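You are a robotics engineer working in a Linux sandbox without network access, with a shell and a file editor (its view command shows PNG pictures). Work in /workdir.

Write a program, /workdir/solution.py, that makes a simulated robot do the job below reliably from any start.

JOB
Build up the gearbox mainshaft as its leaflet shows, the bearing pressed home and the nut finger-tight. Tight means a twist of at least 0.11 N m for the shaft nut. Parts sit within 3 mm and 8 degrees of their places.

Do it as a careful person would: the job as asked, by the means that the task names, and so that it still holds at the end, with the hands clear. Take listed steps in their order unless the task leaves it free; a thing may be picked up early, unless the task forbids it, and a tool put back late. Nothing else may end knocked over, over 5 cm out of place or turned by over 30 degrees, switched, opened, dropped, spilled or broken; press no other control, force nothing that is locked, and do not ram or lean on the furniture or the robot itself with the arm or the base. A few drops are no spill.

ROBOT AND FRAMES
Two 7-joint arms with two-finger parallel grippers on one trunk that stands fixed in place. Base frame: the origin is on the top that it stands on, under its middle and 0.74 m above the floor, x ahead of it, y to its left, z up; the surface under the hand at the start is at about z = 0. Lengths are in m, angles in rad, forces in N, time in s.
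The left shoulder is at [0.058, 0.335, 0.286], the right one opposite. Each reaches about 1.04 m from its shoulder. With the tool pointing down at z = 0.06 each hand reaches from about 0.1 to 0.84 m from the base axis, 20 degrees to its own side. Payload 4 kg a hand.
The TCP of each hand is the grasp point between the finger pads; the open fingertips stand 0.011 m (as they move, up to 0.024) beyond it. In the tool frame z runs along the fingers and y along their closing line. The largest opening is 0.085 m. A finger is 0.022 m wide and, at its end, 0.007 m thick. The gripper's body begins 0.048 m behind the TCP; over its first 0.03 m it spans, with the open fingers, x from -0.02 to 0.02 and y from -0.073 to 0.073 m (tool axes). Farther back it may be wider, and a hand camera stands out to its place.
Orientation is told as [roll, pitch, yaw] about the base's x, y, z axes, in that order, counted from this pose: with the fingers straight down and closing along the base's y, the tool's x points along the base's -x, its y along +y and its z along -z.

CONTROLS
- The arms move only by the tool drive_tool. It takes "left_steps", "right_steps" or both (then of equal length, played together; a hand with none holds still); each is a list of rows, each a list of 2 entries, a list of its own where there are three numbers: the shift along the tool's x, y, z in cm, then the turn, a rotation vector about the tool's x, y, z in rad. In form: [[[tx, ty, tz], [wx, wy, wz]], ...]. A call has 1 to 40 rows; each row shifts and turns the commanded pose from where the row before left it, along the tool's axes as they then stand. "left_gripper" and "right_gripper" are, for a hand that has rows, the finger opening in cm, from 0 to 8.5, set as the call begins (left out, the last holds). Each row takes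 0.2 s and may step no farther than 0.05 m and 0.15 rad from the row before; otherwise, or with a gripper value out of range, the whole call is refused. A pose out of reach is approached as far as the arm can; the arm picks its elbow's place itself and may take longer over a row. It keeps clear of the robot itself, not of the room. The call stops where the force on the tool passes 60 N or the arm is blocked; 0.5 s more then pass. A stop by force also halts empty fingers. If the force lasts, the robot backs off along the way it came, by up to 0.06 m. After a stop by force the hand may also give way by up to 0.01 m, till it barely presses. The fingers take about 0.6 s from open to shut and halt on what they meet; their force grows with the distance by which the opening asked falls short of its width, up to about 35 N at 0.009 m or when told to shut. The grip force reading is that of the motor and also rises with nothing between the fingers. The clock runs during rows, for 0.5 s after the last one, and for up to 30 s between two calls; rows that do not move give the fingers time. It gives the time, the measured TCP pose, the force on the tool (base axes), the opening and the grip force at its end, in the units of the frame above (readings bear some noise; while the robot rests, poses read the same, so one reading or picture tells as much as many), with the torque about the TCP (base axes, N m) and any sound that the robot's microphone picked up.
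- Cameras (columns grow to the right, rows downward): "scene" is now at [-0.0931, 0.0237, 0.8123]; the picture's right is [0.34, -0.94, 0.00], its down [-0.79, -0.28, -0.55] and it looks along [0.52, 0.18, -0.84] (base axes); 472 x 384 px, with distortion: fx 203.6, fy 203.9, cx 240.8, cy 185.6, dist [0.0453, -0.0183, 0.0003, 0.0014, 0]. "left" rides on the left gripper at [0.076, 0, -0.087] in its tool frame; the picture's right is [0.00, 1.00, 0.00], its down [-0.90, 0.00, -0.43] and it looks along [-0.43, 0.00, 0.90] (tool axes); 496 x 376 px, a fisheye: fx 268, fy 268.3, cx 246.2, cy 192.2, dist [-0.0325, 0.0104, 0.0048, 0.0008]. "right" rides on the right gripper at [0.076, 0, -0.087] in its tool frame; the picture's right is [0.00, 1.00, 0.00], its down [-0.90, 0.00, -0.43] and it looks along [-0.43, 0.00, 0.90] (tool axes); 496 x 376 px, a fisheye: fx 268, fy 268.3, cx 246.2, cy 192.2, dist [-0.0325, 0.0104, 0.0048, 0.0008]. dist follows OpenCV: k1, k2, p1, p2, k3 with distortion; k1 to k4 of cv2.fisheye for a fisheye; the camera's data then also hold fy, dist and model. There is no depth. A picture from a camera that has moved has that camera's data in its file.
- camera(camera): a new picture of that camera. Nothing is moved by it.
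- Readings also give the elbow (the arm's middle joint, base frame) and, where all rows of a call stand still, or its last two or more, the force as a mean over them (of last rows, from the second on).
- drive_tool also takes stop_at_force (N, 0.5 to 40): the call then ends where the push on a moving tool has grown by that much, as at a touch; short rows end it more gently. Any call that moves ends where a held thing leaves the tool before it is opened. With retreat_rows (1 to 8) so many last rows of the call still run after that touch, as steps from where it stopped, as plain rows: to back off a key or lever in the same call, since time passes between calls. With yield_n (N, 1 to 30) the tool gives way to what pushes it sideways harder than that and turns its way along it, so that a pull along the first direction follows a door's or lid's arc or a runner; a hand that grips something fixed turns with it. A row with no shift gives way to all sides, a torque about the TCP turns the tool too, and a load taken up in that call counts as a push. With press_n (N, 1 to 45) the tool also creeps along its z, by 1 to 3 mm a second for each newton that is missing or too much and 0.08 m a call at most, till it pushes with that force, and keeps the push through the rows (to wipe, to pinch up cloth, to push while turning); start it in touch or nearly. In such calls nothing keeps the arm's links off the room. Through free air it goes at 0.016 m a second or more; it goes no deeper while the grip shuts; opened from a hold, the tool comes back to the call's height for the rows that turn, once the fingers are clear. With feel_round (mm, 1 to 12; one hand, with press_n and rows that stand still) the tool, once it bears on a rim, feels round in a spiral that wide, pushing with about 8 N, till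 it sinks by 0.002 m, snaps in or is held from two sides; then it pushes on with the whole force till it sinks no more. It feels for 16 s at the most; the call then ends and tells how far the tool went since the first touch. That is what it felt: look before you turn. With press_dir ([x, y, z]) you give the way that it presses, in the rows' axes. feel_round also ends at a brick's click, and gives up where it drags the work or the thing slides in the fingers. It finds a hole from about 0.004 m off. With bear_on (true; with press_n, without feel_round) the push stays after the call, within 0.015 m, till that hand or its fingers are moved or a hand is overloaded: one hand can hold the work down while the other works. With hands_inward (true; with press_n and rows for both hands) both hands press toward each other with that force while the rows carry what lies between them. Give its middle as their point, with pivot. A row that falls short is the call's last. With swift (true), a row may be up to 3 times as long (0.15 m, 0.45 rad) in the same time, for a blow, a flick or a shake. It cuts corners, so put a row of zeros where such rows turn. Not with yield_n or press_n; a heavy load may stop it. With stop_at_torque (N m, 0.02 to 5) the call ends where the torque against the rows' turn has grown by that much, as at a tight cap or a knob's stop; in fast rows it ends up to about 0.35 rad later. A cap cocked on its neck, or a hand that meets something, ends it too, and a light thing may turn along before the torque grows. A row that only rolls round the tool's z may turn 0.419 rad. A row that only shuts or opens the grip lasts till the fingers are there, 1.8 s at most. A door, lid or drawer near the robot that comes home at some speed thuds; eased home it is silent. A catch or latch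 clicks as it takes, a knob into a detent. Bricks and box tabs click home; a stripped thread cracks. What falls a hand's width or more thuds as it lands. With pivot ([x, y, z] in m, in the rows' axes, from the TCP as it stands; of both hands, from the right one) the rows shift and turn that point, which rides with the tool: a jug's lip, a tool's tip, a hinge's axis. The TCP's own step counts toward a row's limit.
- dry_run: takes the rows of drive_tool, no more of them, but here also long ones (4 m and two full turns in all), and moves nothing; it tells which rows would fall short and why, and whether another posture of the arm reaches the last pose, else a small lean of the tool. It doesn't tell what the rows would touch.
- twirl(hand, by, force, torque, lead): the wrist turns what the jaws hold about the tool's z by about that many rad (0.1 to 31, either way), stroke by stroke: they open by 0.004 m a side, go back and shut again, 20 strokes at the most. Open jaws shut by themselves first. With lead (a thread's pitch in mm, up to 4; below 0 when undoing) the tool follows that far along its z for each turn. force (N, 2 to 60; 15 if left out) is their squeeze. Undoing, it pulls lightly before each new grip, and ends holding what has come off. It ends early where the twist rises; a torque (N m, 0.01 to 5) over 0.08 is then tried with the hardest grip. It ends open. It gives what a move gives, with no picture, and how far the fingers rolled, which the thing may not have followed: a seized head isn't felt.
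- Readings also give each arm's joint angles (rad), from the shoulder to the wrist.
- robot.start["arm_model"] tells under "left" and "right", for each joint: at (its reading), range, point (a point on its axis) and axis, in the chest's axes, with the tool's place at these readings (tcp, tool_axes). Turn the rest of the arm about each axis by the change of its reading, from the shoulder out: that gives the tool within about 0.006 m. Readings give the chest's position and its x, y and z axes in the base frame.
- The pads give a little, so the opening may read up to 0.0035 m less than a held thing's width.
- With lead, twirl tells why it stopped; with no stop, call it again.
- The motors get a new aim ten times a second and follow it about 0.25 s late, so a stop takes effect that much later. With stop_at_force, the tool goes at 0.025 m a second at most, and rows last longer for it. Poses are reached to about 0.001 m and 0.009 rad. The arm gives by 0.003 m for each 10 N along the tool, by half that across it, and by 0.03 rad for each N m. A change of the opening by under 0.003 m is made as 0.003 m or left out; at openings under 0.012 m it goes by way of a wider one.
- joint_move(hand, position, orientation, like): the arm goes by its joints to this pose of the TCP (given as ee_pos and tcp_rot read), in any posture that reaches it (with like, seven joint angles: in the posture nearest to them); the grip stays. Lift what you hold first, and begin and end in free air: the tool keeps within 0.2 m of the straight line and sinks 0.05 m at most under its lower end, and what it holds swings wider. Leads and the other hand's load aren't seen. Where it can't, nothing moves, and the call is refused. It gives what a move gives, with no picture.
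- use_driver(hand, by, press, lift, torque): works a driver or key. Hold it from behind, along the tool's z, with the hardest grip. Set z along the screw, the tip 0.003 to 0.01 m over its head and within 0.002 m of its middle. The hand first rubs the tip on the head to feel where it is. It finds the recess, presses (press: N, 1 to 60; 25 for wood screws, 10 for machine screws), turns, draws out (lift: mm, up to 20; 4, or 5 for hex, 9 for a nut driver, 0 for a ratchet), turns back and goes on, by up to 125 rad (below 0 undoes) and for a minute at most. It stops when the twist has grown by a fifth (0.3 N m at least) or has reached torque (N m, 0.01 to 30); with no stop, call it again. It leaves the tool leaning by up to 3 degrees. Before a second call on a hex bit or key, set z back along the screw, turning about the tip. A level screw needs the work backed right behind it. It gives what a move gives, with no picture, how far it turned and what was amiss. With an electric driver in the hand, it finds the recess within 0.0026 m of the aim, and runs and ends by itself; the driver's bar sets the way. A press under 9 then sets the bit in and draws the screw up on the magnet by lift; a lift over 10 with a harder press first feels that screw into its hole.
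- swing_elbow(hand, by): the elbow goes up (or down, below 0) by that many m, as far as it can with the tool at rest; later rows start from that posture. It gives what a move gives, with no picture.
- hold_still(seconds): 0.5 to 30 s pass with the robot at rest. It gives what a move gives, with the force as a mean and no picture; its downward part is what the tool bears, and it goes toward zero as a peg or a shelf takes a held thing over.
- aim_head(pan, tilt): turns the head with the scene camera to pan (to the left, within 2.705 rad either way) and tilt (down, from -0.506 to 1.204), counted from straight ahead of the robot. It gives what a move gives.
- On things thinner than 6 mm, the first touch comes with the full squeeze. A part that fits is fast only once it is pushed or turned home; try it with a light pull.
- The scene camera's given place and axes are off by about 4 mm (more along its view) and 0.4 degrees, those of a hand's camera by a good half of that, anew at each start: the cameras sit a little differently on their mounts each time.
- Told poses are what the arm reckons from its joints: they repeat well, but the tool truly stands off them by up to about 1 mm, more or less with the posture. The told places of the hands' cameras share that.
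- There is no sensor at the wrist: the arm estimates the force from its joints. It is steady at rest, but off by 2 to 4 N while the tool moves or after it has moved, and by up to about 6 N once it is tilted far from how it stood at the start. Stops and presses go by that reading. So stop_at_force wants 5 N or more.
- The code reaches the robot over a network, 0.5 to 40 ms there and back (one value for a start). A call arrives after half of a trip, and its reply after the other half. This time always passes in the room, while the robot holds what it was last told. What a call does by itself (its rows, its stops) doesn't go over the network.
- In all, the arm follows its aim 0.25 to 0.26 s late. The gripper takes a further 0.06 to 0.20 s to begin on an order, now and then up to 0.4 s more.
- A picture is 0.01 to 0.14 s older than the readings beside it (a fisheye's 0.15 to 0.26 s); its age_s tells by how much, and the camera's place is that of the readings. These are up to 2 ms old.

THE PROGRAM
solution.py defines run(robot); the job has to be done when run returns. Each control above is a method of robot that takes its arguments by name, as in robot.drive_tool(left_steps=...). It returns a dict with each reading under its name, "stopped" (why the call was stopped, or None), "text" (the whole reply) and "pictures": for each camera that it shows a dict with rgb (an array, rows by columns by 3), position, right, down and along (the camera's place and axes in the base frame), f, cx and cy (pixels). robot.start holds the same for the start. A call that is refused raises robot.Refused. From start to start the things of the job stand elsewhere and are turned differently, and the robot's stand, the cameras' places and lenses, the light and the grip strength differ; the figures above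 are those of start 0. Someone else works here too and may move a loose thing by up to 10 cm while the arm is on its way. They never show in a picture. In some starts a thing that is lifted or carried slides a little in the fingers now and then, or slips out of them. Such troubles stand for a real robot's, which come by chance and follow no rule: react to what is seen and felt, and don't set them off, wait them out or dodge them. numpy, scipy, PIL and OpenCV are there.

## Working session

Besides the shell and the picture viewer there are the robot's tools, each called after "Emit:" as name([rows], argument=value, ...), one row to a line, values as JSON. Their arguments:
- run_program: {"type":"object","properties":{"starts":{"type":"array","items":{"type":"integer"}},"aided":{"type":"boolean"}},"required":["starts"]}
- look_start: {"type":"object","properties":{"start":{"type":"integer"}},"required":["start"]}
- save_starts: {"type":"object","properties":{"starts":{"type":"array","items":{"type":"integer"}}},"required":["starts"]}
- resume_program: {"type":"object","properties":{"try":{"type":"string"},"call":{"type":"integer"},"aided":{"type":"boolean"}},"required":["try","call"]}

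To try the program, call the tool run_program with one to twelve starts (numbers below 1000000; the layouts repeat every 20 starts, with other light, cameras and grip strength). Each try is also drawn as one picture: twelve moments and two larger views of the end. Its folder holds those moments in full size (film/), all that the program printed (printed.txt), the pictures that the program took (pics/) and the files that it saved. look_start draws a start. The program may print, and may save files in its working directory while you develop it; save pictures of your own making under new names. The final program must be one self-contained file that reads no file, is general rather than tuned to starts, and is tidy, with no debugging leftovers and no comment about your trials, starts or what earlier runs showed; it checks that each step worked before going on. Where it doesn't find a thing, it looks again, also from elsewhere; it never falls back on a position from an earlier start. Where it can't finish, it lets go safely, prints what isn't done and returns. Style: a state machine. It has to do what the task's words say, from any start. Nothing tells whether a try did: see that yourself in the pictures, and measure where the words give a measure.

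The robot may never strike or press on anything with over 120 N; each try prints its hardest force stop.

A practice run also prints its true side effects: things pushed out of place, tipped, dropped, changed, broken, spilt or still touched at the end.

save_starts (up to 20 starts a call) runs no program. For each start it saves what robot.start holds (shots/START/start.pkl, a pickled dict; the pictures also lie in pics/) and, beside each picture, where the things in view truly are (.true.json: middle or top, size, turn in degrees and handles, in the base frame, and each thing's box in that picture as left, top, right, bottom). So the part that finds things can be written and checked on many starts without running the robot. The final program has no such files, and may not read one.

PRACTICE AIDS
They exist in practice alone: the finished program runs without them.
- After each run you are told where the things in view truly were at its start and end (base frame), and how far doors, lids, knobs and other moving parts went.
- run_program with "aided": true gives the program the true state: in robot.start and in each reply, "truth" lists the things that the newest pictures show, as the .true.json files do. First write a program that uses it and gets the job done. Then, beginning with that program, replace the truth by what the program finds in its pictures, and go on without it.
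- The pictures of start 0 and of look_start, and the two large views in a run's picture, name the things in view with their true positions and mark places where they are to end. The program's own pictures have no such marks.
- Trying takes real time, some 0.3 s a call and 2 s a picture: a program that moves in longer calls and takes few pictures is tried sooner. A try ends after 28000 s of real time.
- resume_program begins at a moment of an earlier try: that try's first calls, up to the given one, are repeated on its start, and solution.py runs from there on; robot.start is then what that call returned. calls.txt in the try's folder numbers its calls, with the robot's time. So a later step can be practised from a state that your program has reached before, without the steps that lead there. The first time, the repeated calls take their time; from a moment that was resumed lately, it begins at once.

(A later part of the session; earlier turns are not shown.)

View /workdir/runs/050_start320/film.png

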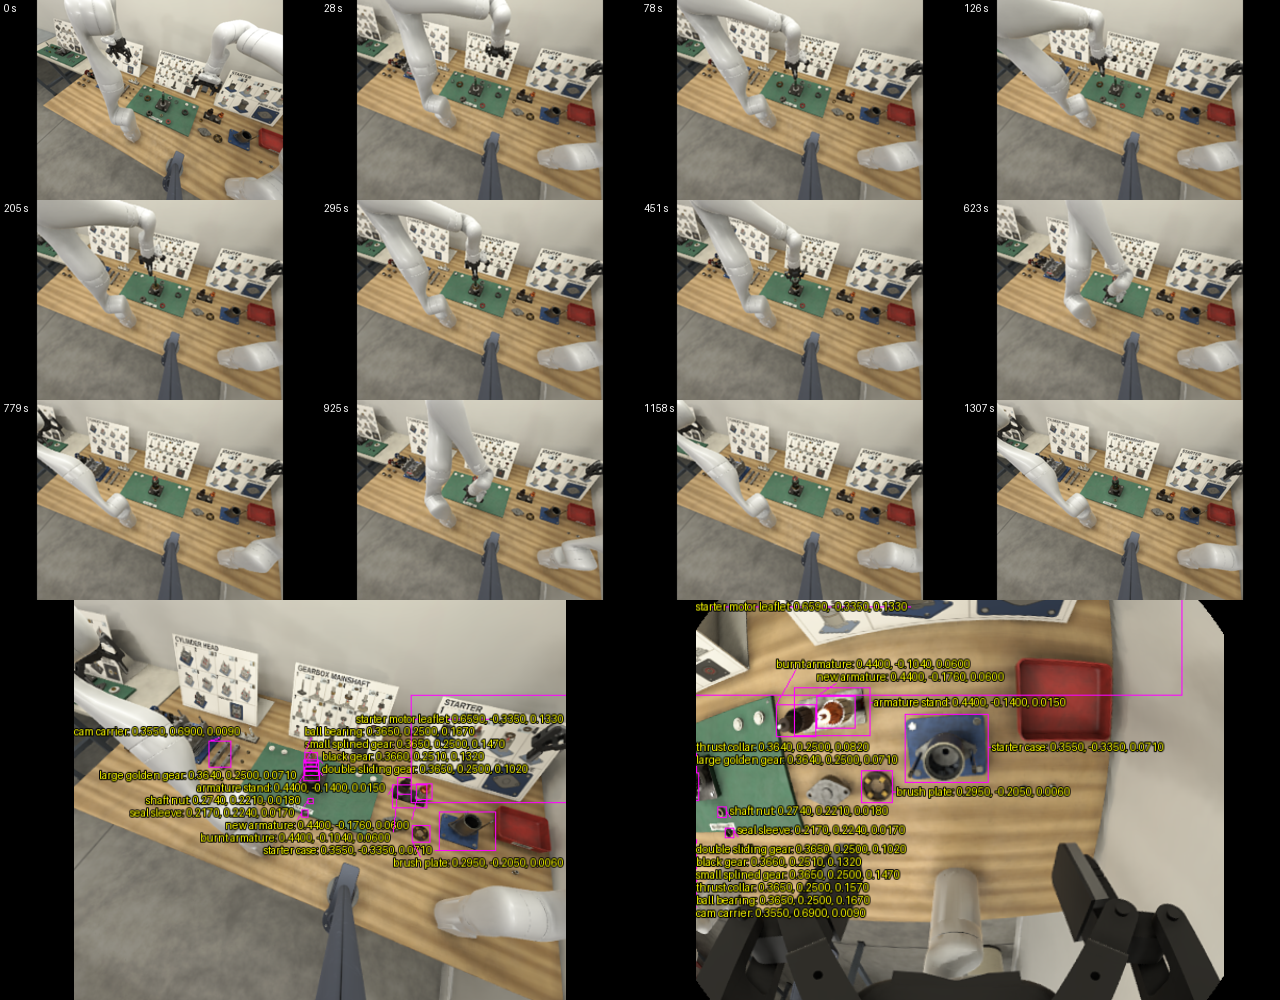

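```bash
cd /workdir; ls runs/050_start320; ls runs/050_start320/pics | wc -l; ls runs/050_start320/pics | head -40; cat /tmp/pick.py; sed -n 330,640p solution.py
```

```text
calls.txt
film
film.png
pics
printed.txt
solution.py
368
000_left.json
000_left.png
000_right.json
000_right.png
000_scene.json
000_scene.png
002_scene.json
002_scene.png
007_scene.json
007_scene.png
009_left.json
009_left.png
012_left.json
012_left.png
014_left.json
014_left.png
017_left.json
017_left.png
019_left.json
019_left.png
022_left.json
022_left.png
026_right.json
026_right.png
029_right.json
029_right.png
035_left.json
035_left.png
040_left.json
040_left.png
054_left.json
054_left.png
056_left.json
056_left.png
067_left.json
067_left.png
073_left.json
073_left.png
078_left.json
078_left.png
import sys,glob,json
sys.path.insert(0,'dev')
from PIL import Image, ImageDraw
run=sys.argv[1]; want=[int(x) for x in sys.argv[2].split(',')]; cols=int(sys.argv[3]); k=float(sys.argv[4]); crop=tuple(map(int,sys.argv[5].split(','))) if len(sys.argv)>5 else None
fs=[f for f in sorted(glob.glob(f'runs/{run}/pics/*.png'),key=lambda f:int(f.split('/')[-1].split('_')[0])) if '/000_' not in f]
cam=[l.split() for l in open(f'runs/{run}/calls.txt') if 'camera' in l]
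ims=[]
for f,c in zip(fs,cam):
    if int(c[0]) in want:
        i=Image.open(f).convert('RGB')
        if crop: i=i.crop(crop)
        i=i.resize((int(i.width*k),int(i.height*k)),Image.LANCZOS); ImageDraw.Draw(i).text((3,3),c[0],fill=(255,255,0)); ims.append(i)
w,h=ims[0].size; W=Image.new('RGB',(w*cols,h*((len(ims)+cols-1)//cols)))
for n,i in enumerate(ims): W.paste(i,((n%cols)*w,(n//cols)*h))
W.save('pics/m.png')
    random, free = np.random.default_rng(0), np.array(spread) > 0
    best = np.array(start, float)
    mean, shape = best[free], np.diag(np.array(spread)[free])
    for _ in range(rounds):
        rows = np.tile(best, (count, 1))
        rows[1:, free] = mean + random.normal(size=(count - 1, len(mean))) @ shape
        merits = merit(rows)
        elite = rows[np.argsort(-merits)[:count // 6]]
        best, mean = elite[0], elite[:, free].mean(0)
        shape = np.linalg.cholesky(0.25 * shape.T @ shape + np.cov(elite[:, free].T)).T
    return best, merits.max()


def lattice(reach, step, size=2):
    span = np.arange(-int(reach / step), int(reach / step) + 1) * step
    points = np.stack(np.meshgrid(*[span] * size), -1).reshape(-1, size)
    return points[np.linalg.norm(points, axis=1) <= reach]


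def find_eye(pictures):
    """Where a hand's camera truly sits, from the open pads in its pictures."""
    mean = dict(pictures[0], rgb=np.mean([picture["rgb"] for picture in pictures], 0))
    view = View(mean, HAND_CAMERA, HAND_CAMERA_AXES)
    shifts = lattice(0.011, 0.0008, 3)
    start = shifts[OPEN_PADS.match([view], shifts, np.eye(3), True).argmax()]
    return HAND_CAMERA - climb(lambda rows: OPEN_PADS.match([view], rows, np.eye(3)), start, [0.0006] * 3)[0]


class Slab:
    """A flat rectangle that parts lie on or lean against: the mat, or the plate of the shaft's stand."""

    def __init__(self, centre, half, turn, base, top):
        self.centre, self.half, self.axes = np.r_[centre[:2], 0.0], half, rotation(UP * turn)
        self.top, self.thickness = top, top - base

    def margins(self, points):
        return np.moveaxis(np.abs((points - self.centre) @ self.axes[:, :2]) - self.half, -1, 0)

    def off(self, points):
        """How far points lie outside the edge; below 0 inside it."""
        return np.maximum(*self.margins(points))

    def outward(self, point):
        """The way out over the edge that is nearest to a point."""
        way = self.axes[:, np.argmax(self.margins(point))]
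        return way * np.sign(way @ (point - self.centre))

    def propping(self, kind, spots):
        """For each spot, the lean of a part there that rests on the edge and on the ground beside it."""
        off, tilt = self.off(spots), 0.3
        for _ in range(6):
            run = off - kind.height / 2 * np.sin(tilt) + kind.radius * np.cos(tilt)
            tilt = np.minimum(np.arctan2(self.thickness, run), 1.0)
        return np.cross(UP, self.outward(spots.mean(0))) * tilt[:, None]

    def unpropped(self, kind, tops, axis):
        """How far the underside of a leaning part is from lying on the edge."""
        feet = tops - kind.height * axis
        outward, off = self.outward(feet[0]), self.off(feet)
        height = feet[:, 2] + off * (axis @ outward) / axis[:, 2] - self.top
        return (np.abs(height) + kind.radius * np.abs(axis @ np.cross(UP, outward))
                + np.maximum(np.abs(off) - kind.radius, 0.0) + (axis @ outward < 0.15))


class Bench:
    """What a survey shows from above: the mat, where things stand, how high they may be, and which are new."""
    STEP, LEVELS = 0.002, (0.012, 0.022, 0.034, 0.05, 0.07, 0.095, 0.125, 0.16, 0.21)

    def __init__(self, views, known, handled=False):
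        self.views, self.plate = views, None
        middle = np.mean([view.origin[1] for view in views])
        self.cells = np.stack(np.meshgrid(np.arange(-0.06, 0.8, self.STEP), middle + np.arange(-0.7, 0.7, self.STEP),
                                          MAT_TOP, indexing="ij"), -1)[:, :, 0]
        seen = np.array([view.shows(self.cells) for view in views])
        bare, mat = np.moveaxis([sample(view.ground, view.project(self.cells)) for view in views], -1, 0)[:2] * seen
        self.clutter = (1 - (bare.max(0) + bare.sum(0) / np.maximum(seen.sum(0), 1)) / 2).astype(np.float32)
        self.surveyed = seen.any(0)
        green = np.uint8((mat.max(0) > 0.5) & ((bare - mat).max(0) < 0.5))
        points = self.cells[largest_patch(cv2.morphologyEx(green, cv2.MORPH_OPEN, disc(3)))]
        centre, size, turn = cv2.minAreaRect(np.float32(1000 * points[:, :2]))
        self.mat = Slab(np.array(centre) / 1000, np.array(size) / 2000 + 0.001, np.radians(turn), 0.0, MAT_TOP)
        self.floors, self.novelty = MAT_TOP * (self.mat.off(self.cells) < 0), np.zeros_like(self.clutter)
        if known:
            self.novelty[known.plate.off(self.cells) < 0] = 0.25 * handled
            was_bare = known.under(cv2.dilate(known.clutter, disc(2)), self.cells) < 0.45
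            self.novelty[(self.clutter > 0.6) & was_bare & self.surveyed] = 1.0
        self.heights = np.full(self.cells.shape[:2], TALLEST, np.float32)
        for view in views:
            self.carve(view)

    def carve(self, view):
        """Nothing stands as high as a point through which the bare ground is seen."""
        for level in self.LEVELS:
            unknown = self.heights > level
            points = self.cells[unknown] + UP * (level - MAT_TOP)
            clear = view.shows(points) & (sample(view.ground, view.project(points))[:, 0] > 0.5)
            self.heights[unknown] = np.where(clear, level * (level > MAT_TOP), self.heights[unknown])

    def remove(self, part):
        """Takes a part off the maps; a peg that it was perched on stays."""
        emptied = self.around(part.centre, part.kind.radius + 0.004) & (self.heights < TALLEST)
        self.heights[emptied] = self.surveyed[emptied] = self.novelty[:] = 0
        self.clutter[emptied] = 0.5 * (part.gap(part.top[None], part.axes[None])[0] > 0.004)

    def around(self, place, radius):
        return apart(self.cells, place) < radius

    def under(self, layer, points):
        """The values of a map at the cells under these points."""
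        row, column = (np.clip((points[..., i] - self.cells[0, 0, i]) / self.STEP + 0.5, 0, layer.shape[i] - 1)
                       for i in (0, 1))
        return layer[row.astype(int), column.astype(int)]

    def floor(self, points):
        return self.under(self.floors, points)

    def add_plate(self, shaft, turn):
        self.plate = Slab(shaft, 0.051, turn, MAT_TOP, PLATE_TOP)
        self.floors[self.plate.off(self.cells) < 0] = PLATE_TOP

    def views_of(self, place):
        """The nearest views of a place, without those in which something stands in the way."""
        showing = [view for view in self.views if view.shows(place)]
        showing.sort(key=lambda view: np.linalg.norm(view.origin - place))
        around = place + np.vstack([ring(0.02), ring(0.035)])
        bare = [sample(view.ground, view.project(around))[:, 0].mean() for view in showing]
        return [view for view, share in zip(showing, bare) if share >= 0.7 * max(bare) - 0.1][:3]

    def remoteness(self, points):
        """A penalty for places far from the mat, where the parts of other kits lie."""
        return 3 * np.maximum(self.mat.off(points) - 0.15, 0.0)

    def roundness(self, radius):
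        """How much each cell looks like the middle of a free-standing thing of this radius."""
        inner, outer = (np.float32(disc(r / self.STEP)) for r in (radius, radius + 0.008))
        body, both = (cv2.filter2D(self.clutter, -1, kernel) for kernel in (inner, outer))
        return (body / inner.sum() - (both - body) / (outer.sum() - inner.sum())) * self.surveyed

    def places(self, kind, count):
        """The places that look most like a part of this kind."""
        score = self.roundness(kind.radius) + blur(self.novelty, 0.4 * kind.radius / self.STEP)
        score -= self.remoteness(self.cells)
        stands_free = (self.heights > 0) & (self.heights < TALLEST)
        likely = (score > 0.06) & (self.cells[..., 0] < self.mat.centre[0] + FARTHEST_BEHIND_MAT + 0.07 * stands_free)
        tops = self.cells[likely] + UP * (self.floor(self.cells[likely]) + kind.height - MAT_TOP)[:, None]
        total, weight = np.zeros(len(tops)), np.full(len(tops), 0.3)
        for view in self.views:
            shown = view.shows(tops)
            if shown.any():
                total[shown] += kind.outline.match([view], tops[shown], np.eye(3), True)
                weight[shown] += 1
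        score[likely] += 1.5 * np.maximum(total / weight, 0.0)
        peaks = likely & (score == cv2.dilate(score, disc(7)))
        return self.cells[peaks][np.argsort(-score[peaks])[:count]]


def find_stand(bench, guess):
    """The place of the shaft's tip, the turn of its plate and their match, from the plate's outline."""
    def merits(rows, coarse=False):
        tips = np.c_[rows[:, :2], np.full(len(rows), SHAFT_TOP)]
        return PLATE.match(views, tips, rotation(rows[:, 2:] * UP), coarse)

    views = bench.views_of(np.r_[guess[:2], MAT_TOP]) or bench.views
    rows = np.array([[*place, turn] for place in guess[:2] + lattice(0.012, 0.003)
                     for turn in np.arange(-7, 8) * np.pi / 30])
    fits = [climb(merits, row, [0.002, 0.002, 0.03]) for row in rows[np.argsort(-merits(rows, True))[:4]]]
    row, merit = max(fits, key=lambda fit: fit[1])
    return np.r_[row[:2], SHAFT_TOP], row[2], merit


def find_tip(views, guess):
    """The middle of the shaft's end face, and its match."""
    def merits(rows, coarse=False):
        return TIP.match(views, rows, np.eye(3), coarse) - 30 * np.abs(rows[:, 2] - SHAFT_TOP)

    spots = np.r_[guess[:2], SHAFT_TOP] + lattice(0.007, 0.001, 3)
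    return climb(merits, spots[merits(spots, True).argmax()], [0.0005, 0.0005, 0.001])


def match_on_shaft(kind, view, shaft, foot):
    """How well a view shows a part on the shaft with its foot at about a height."""
    tops = [shaft + [*shift, foot + rise + kind.height - SHAFT_TOP]
            for shift in lattice(0.001, 0.001) for rise in np.arange(-2, 4) * 0.001]
    return max(kind.outline.match([view], np.array(tops), rotation(turn * UP)).max()
               for turn in np.arange(0, kind.period + 1e-6, 0.045))


def pose_axes(values):
    """Axes from rows of lean about x, lean about y and turn."""
    return rotation(values * [1, 1, 0]) @ rotation(values * UP)


class Sighting:
    """The pose of a part that fits some views best, searched for round a place."""

    def __init__(self, kind, views, bench, place, reach):
        self.kind, self.views, self.bench = kind, views, bench
        self.slab = min(bench.mat, bench.plate, key=lambda slab: abs(slab.off(place)))
        self.step = np.mean([np.linalg.norm(view.origin - place) for view in views]) / 130
        self.spots = np.c_[place[:2] + lattice(reach, self.step), np.zeros(len(lattice(reach, self.step)))]
        self.novelty = min(2 * bench.under(bench.novelty, place + ring(0.5 * kind.radius)).mean(), 1.0)
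        self.least = kind.least * (1 - 0.5 * self.novelty)
        starts = [self.scan([np.zeros(3)], 1, lift) for lift in {0.0, kind.perch}]
        starts.append(self.scan(np.vstack([ring(tilt, count=12)[1:] for tilt in (0.22, 0.44, 0.7)]), 2))
        if abs(self.slab.off(place)) < kind.radius + reach:
            starts.append(self.scan([self.slab.propping(kind, self.spots)], 1))
        if kind.radius < 1.4 * kind.height and kind not in UPTURNED:
            starts.append(self.scan(ring(kind.lying_tilt, count=24)[1:], 2))
        fits = [self.refine(row) for row in np.vstack(starts)]
        self.merit, values = max(((merit - self.doubt(row), row) for row, merit in fits), key=lambda fit: fit[0])
        self.top, self.axes, self.tilt = values[:3], pose_axes(values[3:]), np.linalg.norm(values[3:5])
        self.centre = self.top - kind.height / 2 * self.axes[:, 2]
        self.promise = self.merit + 0.4 * self.novelty - bench.remoteness(self.centre)

    def stood_at(self, spot):
        """The same part, upright on a spot."""
        part = copy(self)
        part.top, part.centre = spot + UP * self.kind.height, spot + UP * self.kind.height / 2
        part.axes, part.tilt = np.eye(3), 0.0
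        return part

    def flipped(self):
        """The same part, told from its other end."""
        part = copy(self)
        part.kind = OTHER_WAY_UP.get(self.kind, self.kind)
        part.top, part.axes, part.tilt = 2 * self.centre - self.top, self.axes * [1, -1, -1], np.pi - self.tilt
        return part

    def by_its_ends(self):
        """The same lying part, told as an upright one with its length for a width."""
        part, across = copy(self), unit(np.cross(self.axes[:, 2], UP))
        part.kind, part.tilt = self.kind.lengthwise, 0.0
        part.axes = np.column_stack([across, self.axes[:, 2], np.cross(across, self.axes[:, 2])])
        part.top = self.centre + self.kind.radius * part.axes[:, 2]
        return part

    @property
    def lying(self):
        return self.axes[2, 2] < LYING

    def looks_round(self):
        """Whether the outline fits about as well once it is turned by half its period."""
        fitted, turned = (self.kind.outline.match(self.views, self.top[None], self.axes @ rotation(turn * UP))[0]
                          for turn in (0.0, self.kind.period / 2))
        return fitted - turned < 0.07

    def faces(self, view):
        """Whether a view shows enough of the part's top to tell its pose."""
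        return not self.lying and self.axes[:, 2] @ unit(view.origin - self.top) > 0.45

    def vanished(self, view):
        """Whether a view shows next to none of the part's edges, or bare ground in its stead."""
        pose = [view], self.top[None], self.axes[None]
        return self.faces(view) and self.kind.outline.match(*pose)[0] < 0.12 or self.kind.see_through(*pose)[0] > 0.6

    def gap(self, tops, axes):
        """How far a part's lowest point is above the ground."""
        hull = tops[:, None] + self.kind.hull @ np.swapaxes(axes, -1, -2)
        return (hull[..., 2] - self.bench.floor(hull)).min(1) - 0.002 * np.hypot(*axes[:, :2, 2].T)

    def merits(self, rows, coarse=False):
        kind, tops, axes = self.kind, rows[:, :3], pose_axes(rows[:, 3:])
        gap, axis = self.gap(tops, axes), axes[:, :, 2]
        afloat = np.maximum(np.maximum(-gap, gap - kind.perch) - self.step / 2, 0.0)
        misfit = 20 * afloat + kind.radius / 0.04 * kind.see_through(self.views, tops, axes)
        if axis[0, 2] < LYING:
            misfit += 0.3 * np.abs(axis[:, 2] - np.cos(kind.lying_tilt))
            return kind.match_lying(self.views, tops, axes, coarse) - misfit
        if rows[0, 3:5].any():
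            misfit += np.clip(20 * (self.slab.unpropped(kind, tops, axis) - 0.0015), 0.0, 0.07)
        facing = np.mean([axis @ unit(view.origin - tops[0]) for view in self.views], 0)
        return kind.outline.match(self.views, tops, axes, coarse) - misfit - np.maximum(0.35 - facing, 0.0) * 3

    def scan(self, leans, count, lift=0.0):
        """The best few poses at rest on the spots, one for each lean."""
        best = []
        for lean in leans:
            rows = np.c_[self.spots, lean + 0 * self.spots]
            axes = pose_axes(rows[:, 3:])
            rows[:, :3] += self.kind.height / 2 * axes[:, :, 2]
            rows[:, 2] += lift - self.gap(rows[:, :3], axes)
            merits = self.merits(rows, True)
            best.append((merits.max(), rows[merits.argmax()]))
        return [row for _, row in sorted(best, key=lambda start: -start[0])[:count]]

    def refine(self, row):
        lean = 0.05 * row[3:5].any()
        spread = np.array([self.step / 2, self.step / 2, 0.0015, lean, lean, 0.0])
        row, _ = climb(lambda rows: self.merits(rows, True), row, spread, 4)
        if self.kind.period:
            turns = np.arange(0, self.kind.period, min(self.kind.period / 6, 0.04))
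            rows = row + np.outer(turns, [0, 0, 0, 0, 0, 1])
            row, spread[5] = rows[self.merits(rows).argmax()], 0.04
        return climb(self.merits, row, 0.7 * spread)

    def doubt(self, row):
        """What speaks against a pose besides its edges: a rim that is missing, a bright bore, the colour, a crowd."""
        kind, axes = self.kind, pose_axes(row[3:])

        def seen(layer, radius, depth=0.0, plane=axes):
            points = row[:3] - depth * axes[:, 2] + ring(radius) @ plane.T
            return np.array([sample(getattr(view, layer), view.project(points)) for view in self.views])

        if axes[2, 2] < LYING:
            skin, doubt = seen("rgb", 0.3 * kind.height, kind.height / 2, np.eye(3)), 0.2 - 0.12 * self.novelty
            halo = seen("ground", np.hypot(kind.radius, kind.height / 2) + 0.004, kind.height / 2, np.eye(3))
        else:
            skin = seen("rgb", kind.face)
            halo = np.maximum(*[seen("ground", kind.radius + 0.005, depth) for depth in (0.0, kind.height)])
            glow = np.mean(tint(seen("rgb", 0.003).mean(1))[:, 2] - halo[..., 2].mean(1))
            doubt = 0.6 * kind.outline.unevenness(self.views, row[:3], axes)
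```

```bash
cd /workdir; sed -n 640,900p solution.py
```

```text
            doubt = 0.6 * kind.outline.unevenness(self.views, row[:3], axes)
            if self.bench.floor(row[:3]) == PLATE_TOP:
                halo = np.maximum(halo, 0.6)
            elif not kind.perch:
                doubt += 0.5 * max(glow + 0.2, 0.0)
        off_colour = np.linalg.norm(tint(skin.mean(1)).mean(0)[:2] - kind.colour)
        allowed = 0.035 + 40 * self.step + 0.25 * np.linalg.norm(kind.colour) + 0.1 * (1 - axes[2, 2])
        doubt += 1.5 * max(off_colour - allowed, 0.0)
        return doubt + 0.25 * (1 - halo[..., 0].mean())


class Arm:
    """One arm with its gripper and camera. Every move starts from the measured pose."""

    def __init__(self, robot, side):
        self.robot, self.side, self.sign = robot, side, 1 if side == "left" else -1
        model = robot.start["arm_model"][side]
        self.shoulder = np.array(model["point"][1]) + robot.start["chest position"]
        self.roll_sense = np.sign(model["axis"][6][2])
        self.eye, self.open_pictures, self.farthest = HAND_CAMERA, [], np.inf
        self.read(robot.start)

    def read(self, reply):
        self.reply = reply
        self.position = np.array(reply[self.side + "_ee_pos"])
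        turn = Rotation.from_euler("xyz", reply[self.side + "_tcp_rot"]).as_matrix()
        self.axes = turn @ TOOL_AT_REST
        self.opening = reply[self.side + "_finger_gap"]
        self.joints = reply[self.side + "_joint angles"]
        self.roll = self.roll_sense * self.joints[6]

    def look(self):
        reply = self.robot.camera(camera=self.side)
        picture = reply["pictures"][self.side]
        if self.opening > WIDE_OPEN - 0.001 and len(self.open_pictures) < 5:
            self.open_pictures.append(picture)
            self.eye = find_eye(self.open_pictures)
        tool = self.position, self.axes
        return View(picture, self.position + self.axes @ self.eye, self.axes @ HAND_CAMERA_AXES, tool)

    def polar(self, position, axes):
        """Bearing, distance and height of the wrist from the shoulder."""
        wrist = position - WRIST_TO_TCP * axes[:, 2] - self.shoulder
        return np.array([np.arctan2(wrist[1], wrist[0]), np.hypot(wrist[0], wrist[1]), wrist[2]])

    def roll_at(self, position, axes):
        return wrap(split_axes(axes)[0] - self.polar(position, axes)[0])

    def reaches(self, position, axes):
        """Whether a pose is in easy reach, without the arm wrapping round the trunk."""
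        bearing, out, height = self.polar(position, axes)
        wrist = position - WRIST_TO_TCP * axes[:, 2]
        return (0.258 < np.hypot(out, height) < 0.715 and out > 0.165 and abs(bearing) < 1.9
                and wrist[0] + self.sign * wrist[1] > 0.05 and abs(self.roll_at(position, axes)) < 2.5)

    def wound_up(self):
        """Whether the joints of the shoulder have turned far against each other."""
        return abs(self.joints[0] + self.sign * self.polar(self.position, self.axes)[0]) > 1.3

    def unwind(self, position, axes):
        """Goes by the joints to a pose, in the plain posture with the elbow up."""
        plain = [-self.sign * self.polar(position, axes)[0], 0.4, 0.0, 1.4, 0.0, 1.35, 0.0]
        orientation = Rotation.from_matrix(axes @ TOOL_AT_REST).as_euler("xyz")
        with suppress(self.robot.Refused):
            self.read(self.robot.joint_move(hand=self.side, position=position.tolist(),
                                            orientation=orientation.tolist(), like=plain))

    def within_reach(self, position, nearest, farthest):
        """The place drawn in or pushed out until its distance from the shoulder suits."""
        offset = (position - self.shoulder) * [1, 1, 0]
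        return position - offset + unit(offset) * np.clip(np.linalg.norm(offset), nearest, farthest)

    def line(self, position, axes, step=0.04, start=None):
        """Poses along a straight line."""
        origin, origin_axes = start or (self.position, self.axes)
        turn = rotation_vector(axes @ origin_axes.T)
        count = int(max(np.linalg.norm(position - origin) / step, np.linalg.norm(turn) / 0.13)) + 1
        return [(origin + s * (position - origin), rotation(s * turn) @ origin_axes)
                for s in np.arange(1, count + 1) / count]

    def arc(self, start, end):
        """Poses along a way round the shoulder on which the wrist does not wind up."""
        first, last = (np.r_[self.polar(p, a)[:2], p[2], self.roll_at(p, a), split_axes(a)[1]] for p, a in (start, end))
        first[3] = self.roll + wrap(first[3] - self.roll)
        for count in range(1, 80):
            poses = []
            for bearing, out, height, roll, *lean in np.linspace(first, last, count + 1):
                a = rotation(lean) @ tool_axes(bearing + roll)
                p = self.shoulder + out * np.array([np.cos(bearing), np.sin(bearing), 0.0]) + WRIST_TO_TCP * a[:, 2]
                poses.append((np.r_[p[:2], height], a))
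            if all(np.linalg.norm(q - p) < 0.045 and np.trace(a.T @ b) > 1 + 2 * np.cos(0.14)
                   for (p, a), (q, b) in pairwise(poses)):
                break
        return poses[1:]

    def route(self, position, axes, height):
        """Poses that go up to a height, across without swinging out to the wall, and down."""
        first, last = (np.r_[p[:2], max(p[2], height)] for p in (self.position, position))
        bounds = max(self.farthest, first[0], last[0]), np.inf, np.inf
        across = [(np.minimum(p, bounds), a) for p, a in self.arc((first, self.axes), (last, axes))]
        return self.line(first, self.axes) + across + self.line(position, axes, start=(last, axes))

    def steps(self, poses):
        rows = [[(100 * a.T @ (q - p)).tolist(), rotation_vector(a.T @ b).tolist()]
                for (p, a), (q, b) in pairwise([(self.position, self.axes)] + poses)]
        return {self.side + "_steps": rows}

    def can_play(self, poses):
        sparse = poses[::-(len(poses) // 40 + 1)][::-1]
        try:
            return "fall short" not in self.robot.dry_run(**self.steps(sparse))["text"]
        except self.robot.Refused:
            return False

    def drive(self, poses, opening=None, **options):
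        """Plays the poses; returns whether the last one was reached."""
        if opening is not None:
            options[self.side + "_gripper"] = 100 * float(np.clip(opening, 0.0, WIDE_OPEN))
        for first in range(0, len(poses), 38):
            played = self.line(*poses[first], 0.048) + poses[first + 1:first + 38]
            self.read(self.robot.drive_tool(**self.steps(played), **options))
            if self.reply["stopped"] or "out of reach" in self.reply["text"]:
                return False
        return True

    def sweep(self, poses, **options):
        """Plays a way through free air; if the tool leans, in stages after which a sunken elbow is raised."""
        stage = 6 if any(axes[2, 2] > -0.94 for _, axes in poses) else len(poses)
        for first in range(0, len(poses), stage):
            if not self.drive(poses[first:first + stage], **options):
                return False
            sunk = LOWEST_ELBOW - self.reply[self.side + "_elbow"][2]
            if sunk > 0:
                with suppress(self.robot.Refused):
                    self.read(self.robot.swing_elbow(hand=self.side, by=sunk + 0.1))
        return True

    def move(self, position, axes, step=0.04, **options):
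        """Goes straight to a pose and lets the arm come to rest."""
        return self.drive(self.line(position, axes, step) + [(position, axes)], **options)

    def go_over(self, position, axes):
        """Goes to a pose high over the bench, with the fingers wide open."""
        return self.drive(self.route(position, axes, position[2]) + [(position, axes)], opening=WIDE_OPEN)

    def feel(self, position, axes, force=6):
        """Goes slowly to a pose, but no farther than to a touch."""
        return self.drive(self.line(position, axes, 0.004), stop_at_force=force)

    def twirl(self, angle):
        """Turns the held nut along its thread; returns how far it turned and whether the twist stopped it."""
        self.read(self.robot.twirl(hand=self.side, by=angle, lead=NUT_PITCH * np.sign(angle), torque=NUT_TWIST))
        return self.reply["fingers rolled"], "twist" in (self.reply["stopped"] or "")

    def wait(self, rows=2, **options):
        self.drive([(self.position, self.axes)] * rows, **options)


Grasp = namedtuple("Grasp", "position axes hover opening part clearance")


def hand_points(opening):
    """Points on the fingers, the gripper's body, the camera and the wrist, in tool axes."""
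    tip, inner = fingertip(opening), opening / 2
    flanks = [(0.011, inner + thickness, tip - back) for thickness, back in
              ((0.0, 0.0), (0.004, 0.0), (0.008, 0.0), (0.0, 0.01), (0.009, 0.01), (0.013, 0.02))]
    flanks += [(0.016, inner + 0.022, tip - 0.035), (0.02, 0.02, -0.048)]
    flanks += [(0.02, max(inner + 0.03, 0.06), z) for z in (-0.048, -0.063, -0.078)]
    points = [(x, side * y, z) for width, y, z in flanks for side in (-1, 1) for x in (-width, 0.0, width)]
    points += [(x, y, z) for x in (0.05, 0.076, 0.1) for y in (-0.024, 0.0, 0.024) for z in (-0.075, -0.11)]
    return np.vstack([points] + [ring(0.046, z, 10)[1:] for z in np.arange(-0.3, -0.07, 0.03)])


class Clearance:
    """Rates poses of a hand by how near they come to what may stand on the bench."""

    def __init__(self, bench, shaft, spared=None):
        heights = np.maximum(bench.heights, np.float32(0.022) * (bench.clutter > 0.35))
        margins = bench.plate.margins(bench.cells)
        on_plate = margins.max(0) < 0.003
        heights[on_plate] = (PLATE_TOP + 0.006) * (margins.min(0)[on_plate] > -0.02)
        if spared:
            heights[bench.around(spared.centre, spared.kind.radius + 0.005) & (heights < TALLEST)] = 0.0
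        along_edge = np.abs(bench.mat.off(bench.cells)) < 0.005
        heights[along_edge] = cv2.morphologyEx(heights, cv2.MORPH_OPEN, disc(2))[along_edge]
        heights[bench.around(shaft, 0.031)] = SHAFT_TOP + 0.004
        self.bench, self.shaft = bench, shaft
        self.maps = np.dstack([cv2.dilate(heights, disc(cells)) for cells in (0, 2, 5)])

    def cost(self, positions, axes, opening):
        points = positions[:, None] + hand_points(opening) @ np.swapaxes(axes, 1, 2)
        heights = self.bench.under(self.maps, points)
        depths = np.clip((heights - points[..., 2:]) / 0.01, 0.0, 1.0) * (heights > 0)
        sunk = np.maximum(self.bench.floor(points) - points[..., 2], 0.0).max(1)
        at_shaft = (apart(points, self.shaft) < 0.02) & (points[..., 2] < SHAFT_TOP + 0.004)
        at_wall = points[..., 0] > self.bench.mat.centre[0] + FARTHEST_BEHIND_MAT + 0.12
        return depths.sum(1) @ (1.0, 0.25, 0.05) + 10000 * sunk + 2 * BARRED * (at_shaft | at_wall).any(1)

    def route(self, arm, position, axes):
        """A way to a pose that passes over everything tall."""
        poses = arm.route(position, axes, CARRY_HEIGHT)
        under = np.array([p + ring(0.06, count=8) for p, _ in poses])
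        behind_mat = under[..., 0] > self.bench.mat.centre[0] + 0.15
        tall = behind_mat & (self.bench.under(self.maps[..., 2], under) >= TALLEST)
        return arm.route(position, axes, TALLEST + 0.045) if tall.any() else poses


class Hold:
    """How a part sits in a hand: its top's place in tool axes, the tool's tilt against its axis, and its turn."""

    def __init__(self, kind, top, tilt, turn):
        self.kind, self.top, self.tilt, self.turn = kind, top, tilt, turn
        self.foot = top - kind.height * np.array([np.sin(tilt), 0.0, -np.cos(tilt)])

    @classmethod
    def after_closing(cls, part, position, axes):
        """The hold once the pads have centred a part and squared it up."""
        local = axes.T @ part.axes
        tilt = np.arctan2(local[0, 2], -local[2, 2])
        upright = tool_axes(0.0, tilt) @ local
        top = axes.T @ (part.top - position) * [1, 0, 1]
        return cls(part.kind, top, tilt, np.arctan2(upright[1, 0], upright[0, 0]))

    def remeasured(self, views):
        """The hold as the hand's own pictures show it, and their match."""
        views, believed = [view.from_hand() for view in views], np.r_[self.top, self.tilt, self.turn]

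        def merits(rows, coarse=False):
            axes = rotation(-rows[:, 3:4] * [0, 1, 0]) @ tool_axes(0.0) @ rotation(rows[:, 4:] * UP)
            change = np.linalg.norm((rows - believed) / (0.005, 0.004, 0.01, 0.15, 1.0), axis=1)
            beyond_pads = np.maximum(rows[:, 2] + 0.002 - fingertip(self.kind.grip), 0.0)
            match = self.kind.outline.match(views, rows[:, :3], axes, coarse)
            return match - 0.15 * np.tanh(change) - 100 * beyond_pads

        slides = believed + [[x, 0.0, z, tilt, 0.0] for x, z in lattice(0.014, 0.0015)
                             for tilt in np.arange(-3, 4) * 0.2]
        fits = []
        for start in (believed, *slides[np.argsort(-merits(slides, True))[:3]]):
            start, _ = climb(lambda rows: merits(rows, True), start, [0.001, 0.0003, 0.001, 0.05, 0.0], 4)
            fits.append(climb(merits, start, [0.0005, 0.0003, 0.0007, 0.03, 0.06 * bool(self.kind.period)]))
        values, match = max(fits, key=lambda fit: fit[1])
        return Hold(self.kind, values[:3], *values[3:]), match

    def pose(self, foot, heading):
        """The pose of the tool that has the part upright with its foot at a place."""
        axes = tool_axes(heading, self.tilt)
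        return foot - axes @ self.foot, axes

    def resting(self, spot, heading):
        """The pose of the tool that puts the part down: to stand, or on its side if it is upside down."""
        kind, lean = self.kind, np.clip(self.tilt, *STEEPEST_LEANS)
        if kind in UPTURNED:
            lean = self.tilt - np.sign(self.tilt) * kind.lying_tilt
        axes = tool_axes(heading, lean)
        depth = -((kind.hull + kind.height / 2 * UP) @ rotation([0.0, self.tilt - lean, 0.0])[2]).min()
        return spot + depth * UP - axes @ (self.top + self.foot) / 2, axes


def bites(part, tilt):
    """Ways to set the pads on a part: the depth under its top, and where the fingertips' middle is from there."""
    kind = part.kind
```

```bash
cd /workdir; sed -n 900,1215p solution.py
```

```text
    kind = part.kind
    if part.lying:
        return [(min(kind.height / 2, 0.007), np.array([0.0, 0.0, 0.0045]))]
    ways = [(kind.bite - (0.011 - abs(shift)) * abs(np.sin(tilt)) - shallower, np.array([shift, 0.0, 0.0]))
            for shift in {0.0, 0.007 * np.sign(tilt)} for shallower in (0.0, 0.002, 0.004)]
    return [(depth, offset) for depth, offset in ways if depth > 0.0025]


def grasp_options(part):
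    """Poses from which the pads close across a part's diameter, each with how awkward it is."""
    kind, options = part.kind, []
    tilts, sides = {*np.arange(-4, 6) / 5, *np.clip([-part.tilt, part.tilt], *STEEPEST_LEANS)}, kind.sides
    if part.lying:
        tilts, sides = np.outer((-1, 1), (0.8, 1.0, 1.2, 1.4, 1.6)).ravel(), 24
    elif kind in UPTURNED:
        tilts = (-0.8, -0.6, 0.6, 0.8)
    downhill = np.arctan2(-part.axes[2, 1], -part.axes[2, 0]) if part.tilt and sides == 24 else 0.0
    for heading, tilt in product(downhill + np.arange(sides) * 2 * np.pi / sides, tilts):
        axes, tipping = part.axes @ tool_axes(heading, tilt), abs(tilt - np.clip(tilt, *STEEPEST_LEANS))
        awkward = 2 * (tilt != 0) + abs(tilt) + 8 * (1 + axes[2, 2]) + (12 if kind in UPTURNED else 8 * tipping ** 2)
        for depth, offset in bites(part, tilt) if axes[2, 2] < -0.4 else ():
            position = part.top - depth * part.axes[:, 2] + axes @ (offset - UP * fingertip(kind.grip))
            options.append((position, axes, awkward + 0.016 / depth))
    return options


# The leaflet's order, each part with the height of its foot once it is in place.
STEPS = ((COLLAR, 0.058), (BUSH, 0.064), (GOLDEN, 0.064), (COLLAR, 0.079), (DOUBLE, 0.085),
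         (COLLAR, 0.119), (BUSH, 0.125), (BLACK, 0.125), (SMALL, 0.140), (COLLAR, 0.154),
         (BEARING, 0.162), (SLEEVE, 0.173), (NUT, 0.183))
LEAST_IN_PLACE = {COLLAR: 0.25, BUSH: 0.13, GOLDEN: 0.16, DOUBLE: 0.04, BLACK: 0.2, SMALL: 0.16,
                  BEARING: 0.14, SLEEVE: 0.24, NUT: 0.3}
MOST_SETBACKS, MOST_PLANS, LEAST_LYING = 24, 60, 0.13


class Job:
    """The state machine: each state is a method that does one thing, checks it and returns the next state."""

    def __init__(self, robot):
        self.robot = robot
        self.arms = [Arm(robot, "left"), Arm(robot, "right")]
        self.arm, self.step, self.setbacks, self.surveys, self.bumps = self.arms[0], 0, 0, 0, 0
        self.mat = self.bench = self.known = self.shaft = self.spline_turn = self.heading = None
        self.part = self.grasp = self.hold = self.width = None
        self.candidates, self.doubted, self.barred, self.taken_from = {}, [], [], np.full(2, np.inf)
        self.handled = self.felt_home = self.jogged = False
        self.nut_top = np.zeros(3)  # where the nut's top points, once that is known; in tool axes while it is held

    @property
    def kind(self):
        return STEPS[self.step][0]

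    @property
    def seat(self):
        return STEPS[self.step][1]

    def run(self):
        state = self.find_mat
        while state:
            try:
                state = state()
            except self.robot.Refused as refusal:
                state = self.setback(f"a move was refused: {refusal}", self.set_down if self.hold else self.survey)

    def setback(self, why, state, weight=1):
        """Counts a thing that went wrong in this step and names the state that tries again."""
        print(f"{self.kind.name}: {why}")
        self.setbacks += weight
        return state if self.setbacks <= MOST_SETBACKS else self.give_up

    def park(self, arm):
        """Takes an arm out of the way, and into a plain posture."""
        place = arm.within_reach(np.array([0.28, self.mat[1] + 0.6 * arm.sign, 0.38]), 0.33, 0.56)
        axes = tool_axes(arm.polar(place, tool_axes(0.0))[0])
        for height in (0.33, CARRY_HEIGHT, 0.0):
            if np.linalg.norm(place - arm.position) > 0.02 and arm.position[2] + height > CARRY_HEIGHT - 0.01:
                if not arm.drive(arm.route(place, axes, height)) and "would meet" in arm.reply["text"]:
                    arm.move(arm.position + [0.04, 0.0, 0.03], arm.axes)
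        if arm.wound_up() and arm.position[2] > 0.3:
            arm.unwind(place, axes)

    def use(self, arm):
        if arm is not self.arm:
            self.park(self.arm)
            self.arm = arm

    def travel(self, clearance, position, axes, **options):
        """Goes to a pose over everything tall; a pose on whose way the arm met something is not planned again."""
        arrived = self.arm.sweep(clearance.route(self.arm, position, axes) + [(position, axes)], **options)
        if self.arm.reply["stopped"] and not (self.hold and self.slipped()):
            self.barred.append((self.arm, position, axes))
        return arrived

    def first_playable(self, clearance, plans):
        """The first of the plans (an arm, the poses it is to pass, anything else) that its arm can play."""
        failed = list(self.barred)
        for plan in plans:
            arm, poses = plan[:2]
            position, axes = poses[0]
            if any(arm is other and np.linalg.norm(position - p) < 0.02 and np.linalg.norm(axes - a) < 0.33
                   for other, p, a in failed) or not all(arm.reaches(*pose) for pose in poses):
                continue
            self.use(arm)
            if any(other is not arm and np.linalg.norm(other.position - position) < 0.2 for other in self.arms):
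                continue
            playable = arm.can_play(clearance.route(arm, *poses[0]) + poses[1:])
            if not playable and arm.wound_up():
                self.park(arm)
                playable = arm.can_play(clearance.route(arm, *poses[0]) + poses[1:])
            if playable:
                return plan
            failed.append((arm, position, axes))
            if len(failed) >= MOST_PLANS:
                break
        return None

    # Finding things

    def find_mat(self):
        """Finds the green mat with the head's camera, and again once the arms are out of its sight."""
        cells = np.stack(np.meshgrid(np.arange(0.05, 0.7, 0.004), np.arange(-0.7, 0.9, 0.004), MAT_TOP), -1)[:, :, 0]
        for pan in (0.35, 0.35, -0.2, 0.9):
            self.robot.aim_head(pan=pan, tilt=1.05)
            picture = self.robot.camera(camera="scene")["pictures"]["scene"]
            view = View(picture, picture["position"], camera_axes(picture))
            red, green, blue = np.moveaxis(sample(view.rgb, view.project(cells)), -1, 0)
            patch = cells[largest_patch(cv2.morphologyEx(np.uint8((green > 1.2 * red) & (green > 1.05 * blue)),
                                                         cv2.MORPH_OPEN, disc(1)))]
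            if len(patch) > 800:
                parked, self.mat = self.mat is not None, (patch.min(0) + patch.max(0)) / 2
                for arm in self.arms:
                    arm.farthest = self.mat[0] + FARTHEST_BEHIND_MAT
                    self.park(arm)
                if parked:
                    break
        return self.give_up if self.mat is None else self.survey

    def survey(self):
        """Pictures of the mat and its surroundings from above, from other places each time."""
        spread = (1.0, 1.3, 0.8, 1.55)[self.surveys % 4]
        self.surveys += 1
        views, toward_left = [], self.arm.sign < 0
        if self.bench:
            self.bench.views.clear()
        if self.arm.wound_up():
            self.park(self.arm)
        for column, across in enumerate(np.linspace(-0.33, 0.33, 4)[::1 if toward_left else -1]):
            for ahead, tilt in ((-0.1, 0.0), (0.13, 0.3))[::-1 if column % 2 else 1]:
                place = np.r_[self.mat[:2] + (ahead, across * spread), 0.29]
                self.use(self.arms[int(place[1] < 0)])
                place, axes = self.arm.within_reach(place, 0.19 + 0.3 * tilt, 0.63), tool_axes(0.0, tilt)
                if not self.arm.go_over(place, axes) and self.arm.wound_up():
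                    self.park(self.arm)
                    self.arm.go_over(place, axes)
                views.append(self.arm.look())
        bench = Bench(views, self.known, self.handled)
        roundest = bench.cells.reshape(-1, 3)[np.argmax(bench.roundness(0.056) * bench.floors)]
        shaft, turn, match = max((find_stand(bench, guess) for guess in (roundest, self.shaft) if guess is not None),
                                 key=lambda fit: fit[2])
        if match < 0.25:
            return self.setback("the shaft's stand is not seen", self.survey)
        bench.add_plate(shaft, turn)
        for arm in self.arms:
            bench.novelty[bench.around(arm.shoulder, 0.11) & ~bench.around(self.taken_from, 0.04)] = 0.0
        self.bench, self.known, self.candidates = bench, self.known or bench, {}
        self.shaft, self.spline_turn = shaft, turn + np.pi / 2
        return self.choose

    def sight(self, views, place, reach):
        """The part that is due as the views show it round a place, either way up."""
        kinds = (DOUBLE, UPTURNED_DOUBLE) if self.kind is DOUBLE else (self.kind,)
        part = max((Sighting(kind, views, self.bench, place, reach) for kind in kinds), key=lambda part: part.merit)
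        if part.axes[:, 2] @ self.nut_top < -0.5:
            part.kind = UPTURNED_NUT
        return part

    def sight_all(self, places):
        """What the survey shows at these places, the likeliest last."""
        views = [self.bench.views_of(place) for place in places]
        parts = [self.sight(shown, place, 0.008) for shown, place in zip(views, places) if shown]
        return sorted(parts, key=lambda part: part.promise)

    def doubts(self, part):
        """A weight for each time that what lies there has failed to be the part that is due."""
        return [weight for place, weight in self.doubted if apart(part.centre, place) < 0.007]

    def choose(self):
        """Takes the likeliest part of the kind that is due among those not ruled out yet."""
        kind, bench = self.kind, self.bench
        if kind not in self.candidates:
            taken = [(self.shaft, 0.035)] + [(arm.shoulder, 0.075) for arm in self.arms]
            self.candidates[kind] = self.sight_all([place for place in bench.places(kind, 18)
                                                    if all(apart(place, middle) > radius for middle, radius in taken)])
            if self.handled and kind.radius < 0.02:
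                self.candidates[kind] += self.sight_all(self.shaft * [1, 1, 0] + ring(0.042, PLATE_TOP, 18)[1:])[-1:]
        if not self.candidates[kind]:
            return self.setback("not found", self.survey)
        self.candidates[kind].sort(key=lambda part: part.promise - sum(self.doubts(part)))
        self.part = self.candidates[kind].pop()
        return self.inspect

    def reject(self, why, weight=0.2, outdated=False):
        """Turns to the next candidate; after a new survey if the last is outdated, and every few times."""
        self.doubted.append((self.part.centre, weight))
        if weight < 0.2:
            self.candidates.get(self.kind, []).append(self.part)
        return self.setback(why, self.survey if outdated or len(self.doubted) % 3 == 2 else self.choose)

    def doubt(self, why):
        """Looks at the candidate anew, unless it has failed before."""
        if self.doubts(self.part):
            return self.reject(why)
        self.doubted.append((self.part.centre, 0.2))
        return self.setback(why, self.inspect)

    def inspect(self):
        """Looks straight at the part's face from nearby, with the hand that is to take it."""
        part, grasp = self.part, self.plan_grasp(self.arms)
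        if not grasp:
            return self.reject("out of reach")
        clearance, plans = Clearance(self.bench, self.shaft), []
        frame = rotation(swing(UP, part.axes[:, 2]) * min(1.0, 0.4 / (part.tilt + 1e-9)) * (not part.lying))
        distances = 0.14, 0.17, 0.21, 0.27, 0.36
        for heading, tilt, distance in product(np.arange(24) * np.pi / 12, (0.0, 0.25, 0.5), distances):
            for lean in ((0.0, 0.0, 0.0), *ring(0.3, count=4)[1:]):
                axes = frame @ rotation(lean) @ tool_axes(heading, tilt)
                position = part.top + distance * (frame @ rotation(lean))[:, 2] - axes @ HAND_CAMERA
                effort = (40 * distance ** 2 + 4 * tilt + 8 * np.linalg.norm(lean)
                          + 0.2 * np.linalg.norm(axes - grasp.axes) + 9 * (axes[2, 2] > -0.6))
                plans.append((position, axes, effort))
        positions, axes, efforts = map(np.array, zip(*plans))
        costs = clearance.cost(positions, axes, WIDE_OPEN)
        plan = self.first_playable(clearance, ((self.arm, [(positions[i], axes[i])], i)
                                               for i in np.argsort(efforts + costs) if costs[i] < 5))
        if not plan or not self.travel(clearance, *plan[1][0], opening=WIDE_OPEN):
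            return self.reject("no way to look at it")
        view = self.arm.look()
        self.bench.carve(view)
        seen = self.sight([view], part.centre, 0.012)
        shortfall = self.shortfall(seen)
        if shortfall > 0:
            gone = sample(view.ground, view.project(part.centre + ring(0.8 * self.kind.radius)))[:, 0].mean() > 0.7
            weight = np.clip(2.5 * shortfall + 0.07 * len(self.doubts(part)), 0.05, 0.35)
            return self.reject("has been moved" if gone else "something else lies there", weight, gone)
        self.part = seen
        return self.approach

    def shortfall(self, part):
        """How much merit a close look lacks: outright, or against a part of about that size that is due later.

        Less is asked of a candidate that comes up again because there is no better one.
        """
        looks = len(self.doubts(part))
        least = max(part.least - 0.04 * looks, LEAST_LYING if part.lying else -1.0)
        for kind in {kind for kind, _ in STEPS[self.step:]} - {self.kind}:
            if abs(kind.radius - self.kind.radius) < 0.0045:
                rival = Sighting(kind, part.views, self.bench, part.centre, 0.004)
                flatless = kind is NUT and rival.looks_round()
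                if rival.tilt < 0.25 and rival.merit > rival.least + 0.03 and not flatless:
                    least = max(least, rival.merit - 0.03 - 0.08 * looks)
        return least - part.merit

    # Taking a part

    def works_over_shaft(self, arm):
        return apart(self.shaft, arm.shoulder) < 0.6

    def plan_grasp(self, arms, steadiness=0.15):
        """The best way for one of the arms to take the part; steadiness weighs against turning the hand.

        After a finger has met something, every other try is made with the fingers less far open,
        and a lying part is sooner taken by its ends.
        """
        part, ways, ranked = self.part, [(self.part, 0.0)], []
        if part.lying:
            ways += [(part.flipped(), 0.0), (part.by_its_ends(), 24 / (1 + self.bumps))]
        clearance = Clearance(self.bench, self.shaft, part)
        for way, detour in ways:
            options, opening = grasp_options(way), way.kind.opening - 0.008 * (self.bumps % 2)
            if not options:
                continue
            positions, axes, costs = map(np.array, zip(*options))
            hovers = positions - 0.06 * axes[:, :, 2]
            costs += detour + 0.1 * clearance.cost(positions, axes, way.kind.grip)
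            for places, share in ((positions, 1.0), ((positions + hovers) / 2, 0.5), (hovers, 0.5)):
                costs += share * clearance.cost(places, axes, opening)
            for arm in arms:
                effort = 0.4 * (arm is not self.arm) + 2 * (not self.works_over_shaft(arm))
                effort += 20 * max(apart(part.centre, arm.shoulder) - 0.6, 0.0)
                turning = steadiness * np.linalg.norm(axes - arm.axes, axis=(1, 2))
                ranked += [(cost, arm, Grasp(positions[i], axes[i], hovers[i], opening, way, clearance))
                           for i, cost in enumerate(costs + effort + turning) if cost < BARRED]
        ranked.sort(key=lambda entry: entry[0])
        plan = self.first_playable(clearance, ((arm, [(grasp.hover, grasp.axes), (grasp.position, grasp.axes)], grasp)
                                               for _, arm, grasp in ranked))
        return plan and plan[2]

    def approach(self):
        """Hovers over the part, and measures it again from there."""
        arm, close_view, view = self.arm, self.part.views[0], None
        for steadiness in (0.15, 1.0, 3.0, 9.0):
            self.grasp = grasp = self.plan_grasp([arm], steadiness)
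            if not grasp:
                return self.setback("out of this hand's reach", self.inspect)
            away, turn = np.linalg.norm(grasp.hover - arm.position), np.linalg.norm(grasp.axes - arm.axes)
            if view and away < 0.02 and turn < 0.4:
                return self.take
            line = arm.line(grasp.hover, grasp.axes) + [(grasp.hover, grasp.axes)]
            crowding = grasp.clearance.cost(*map(np.array, zip(*line)), arm.opening).max()
            if crowding < 1 and away < 0.15 and turn < 1.5 and arm.can_play(line):
                arrived = arm.sweep(line, opening=grasp.opening)
            else:
                arrived = self.travel(grasp.clearance, grasp.hover, grasp.axes, opening=grasp.opening)
            if not arrived:
                return self.setback("the way to it is barred", self.inspect)
            view = arm.look()
```

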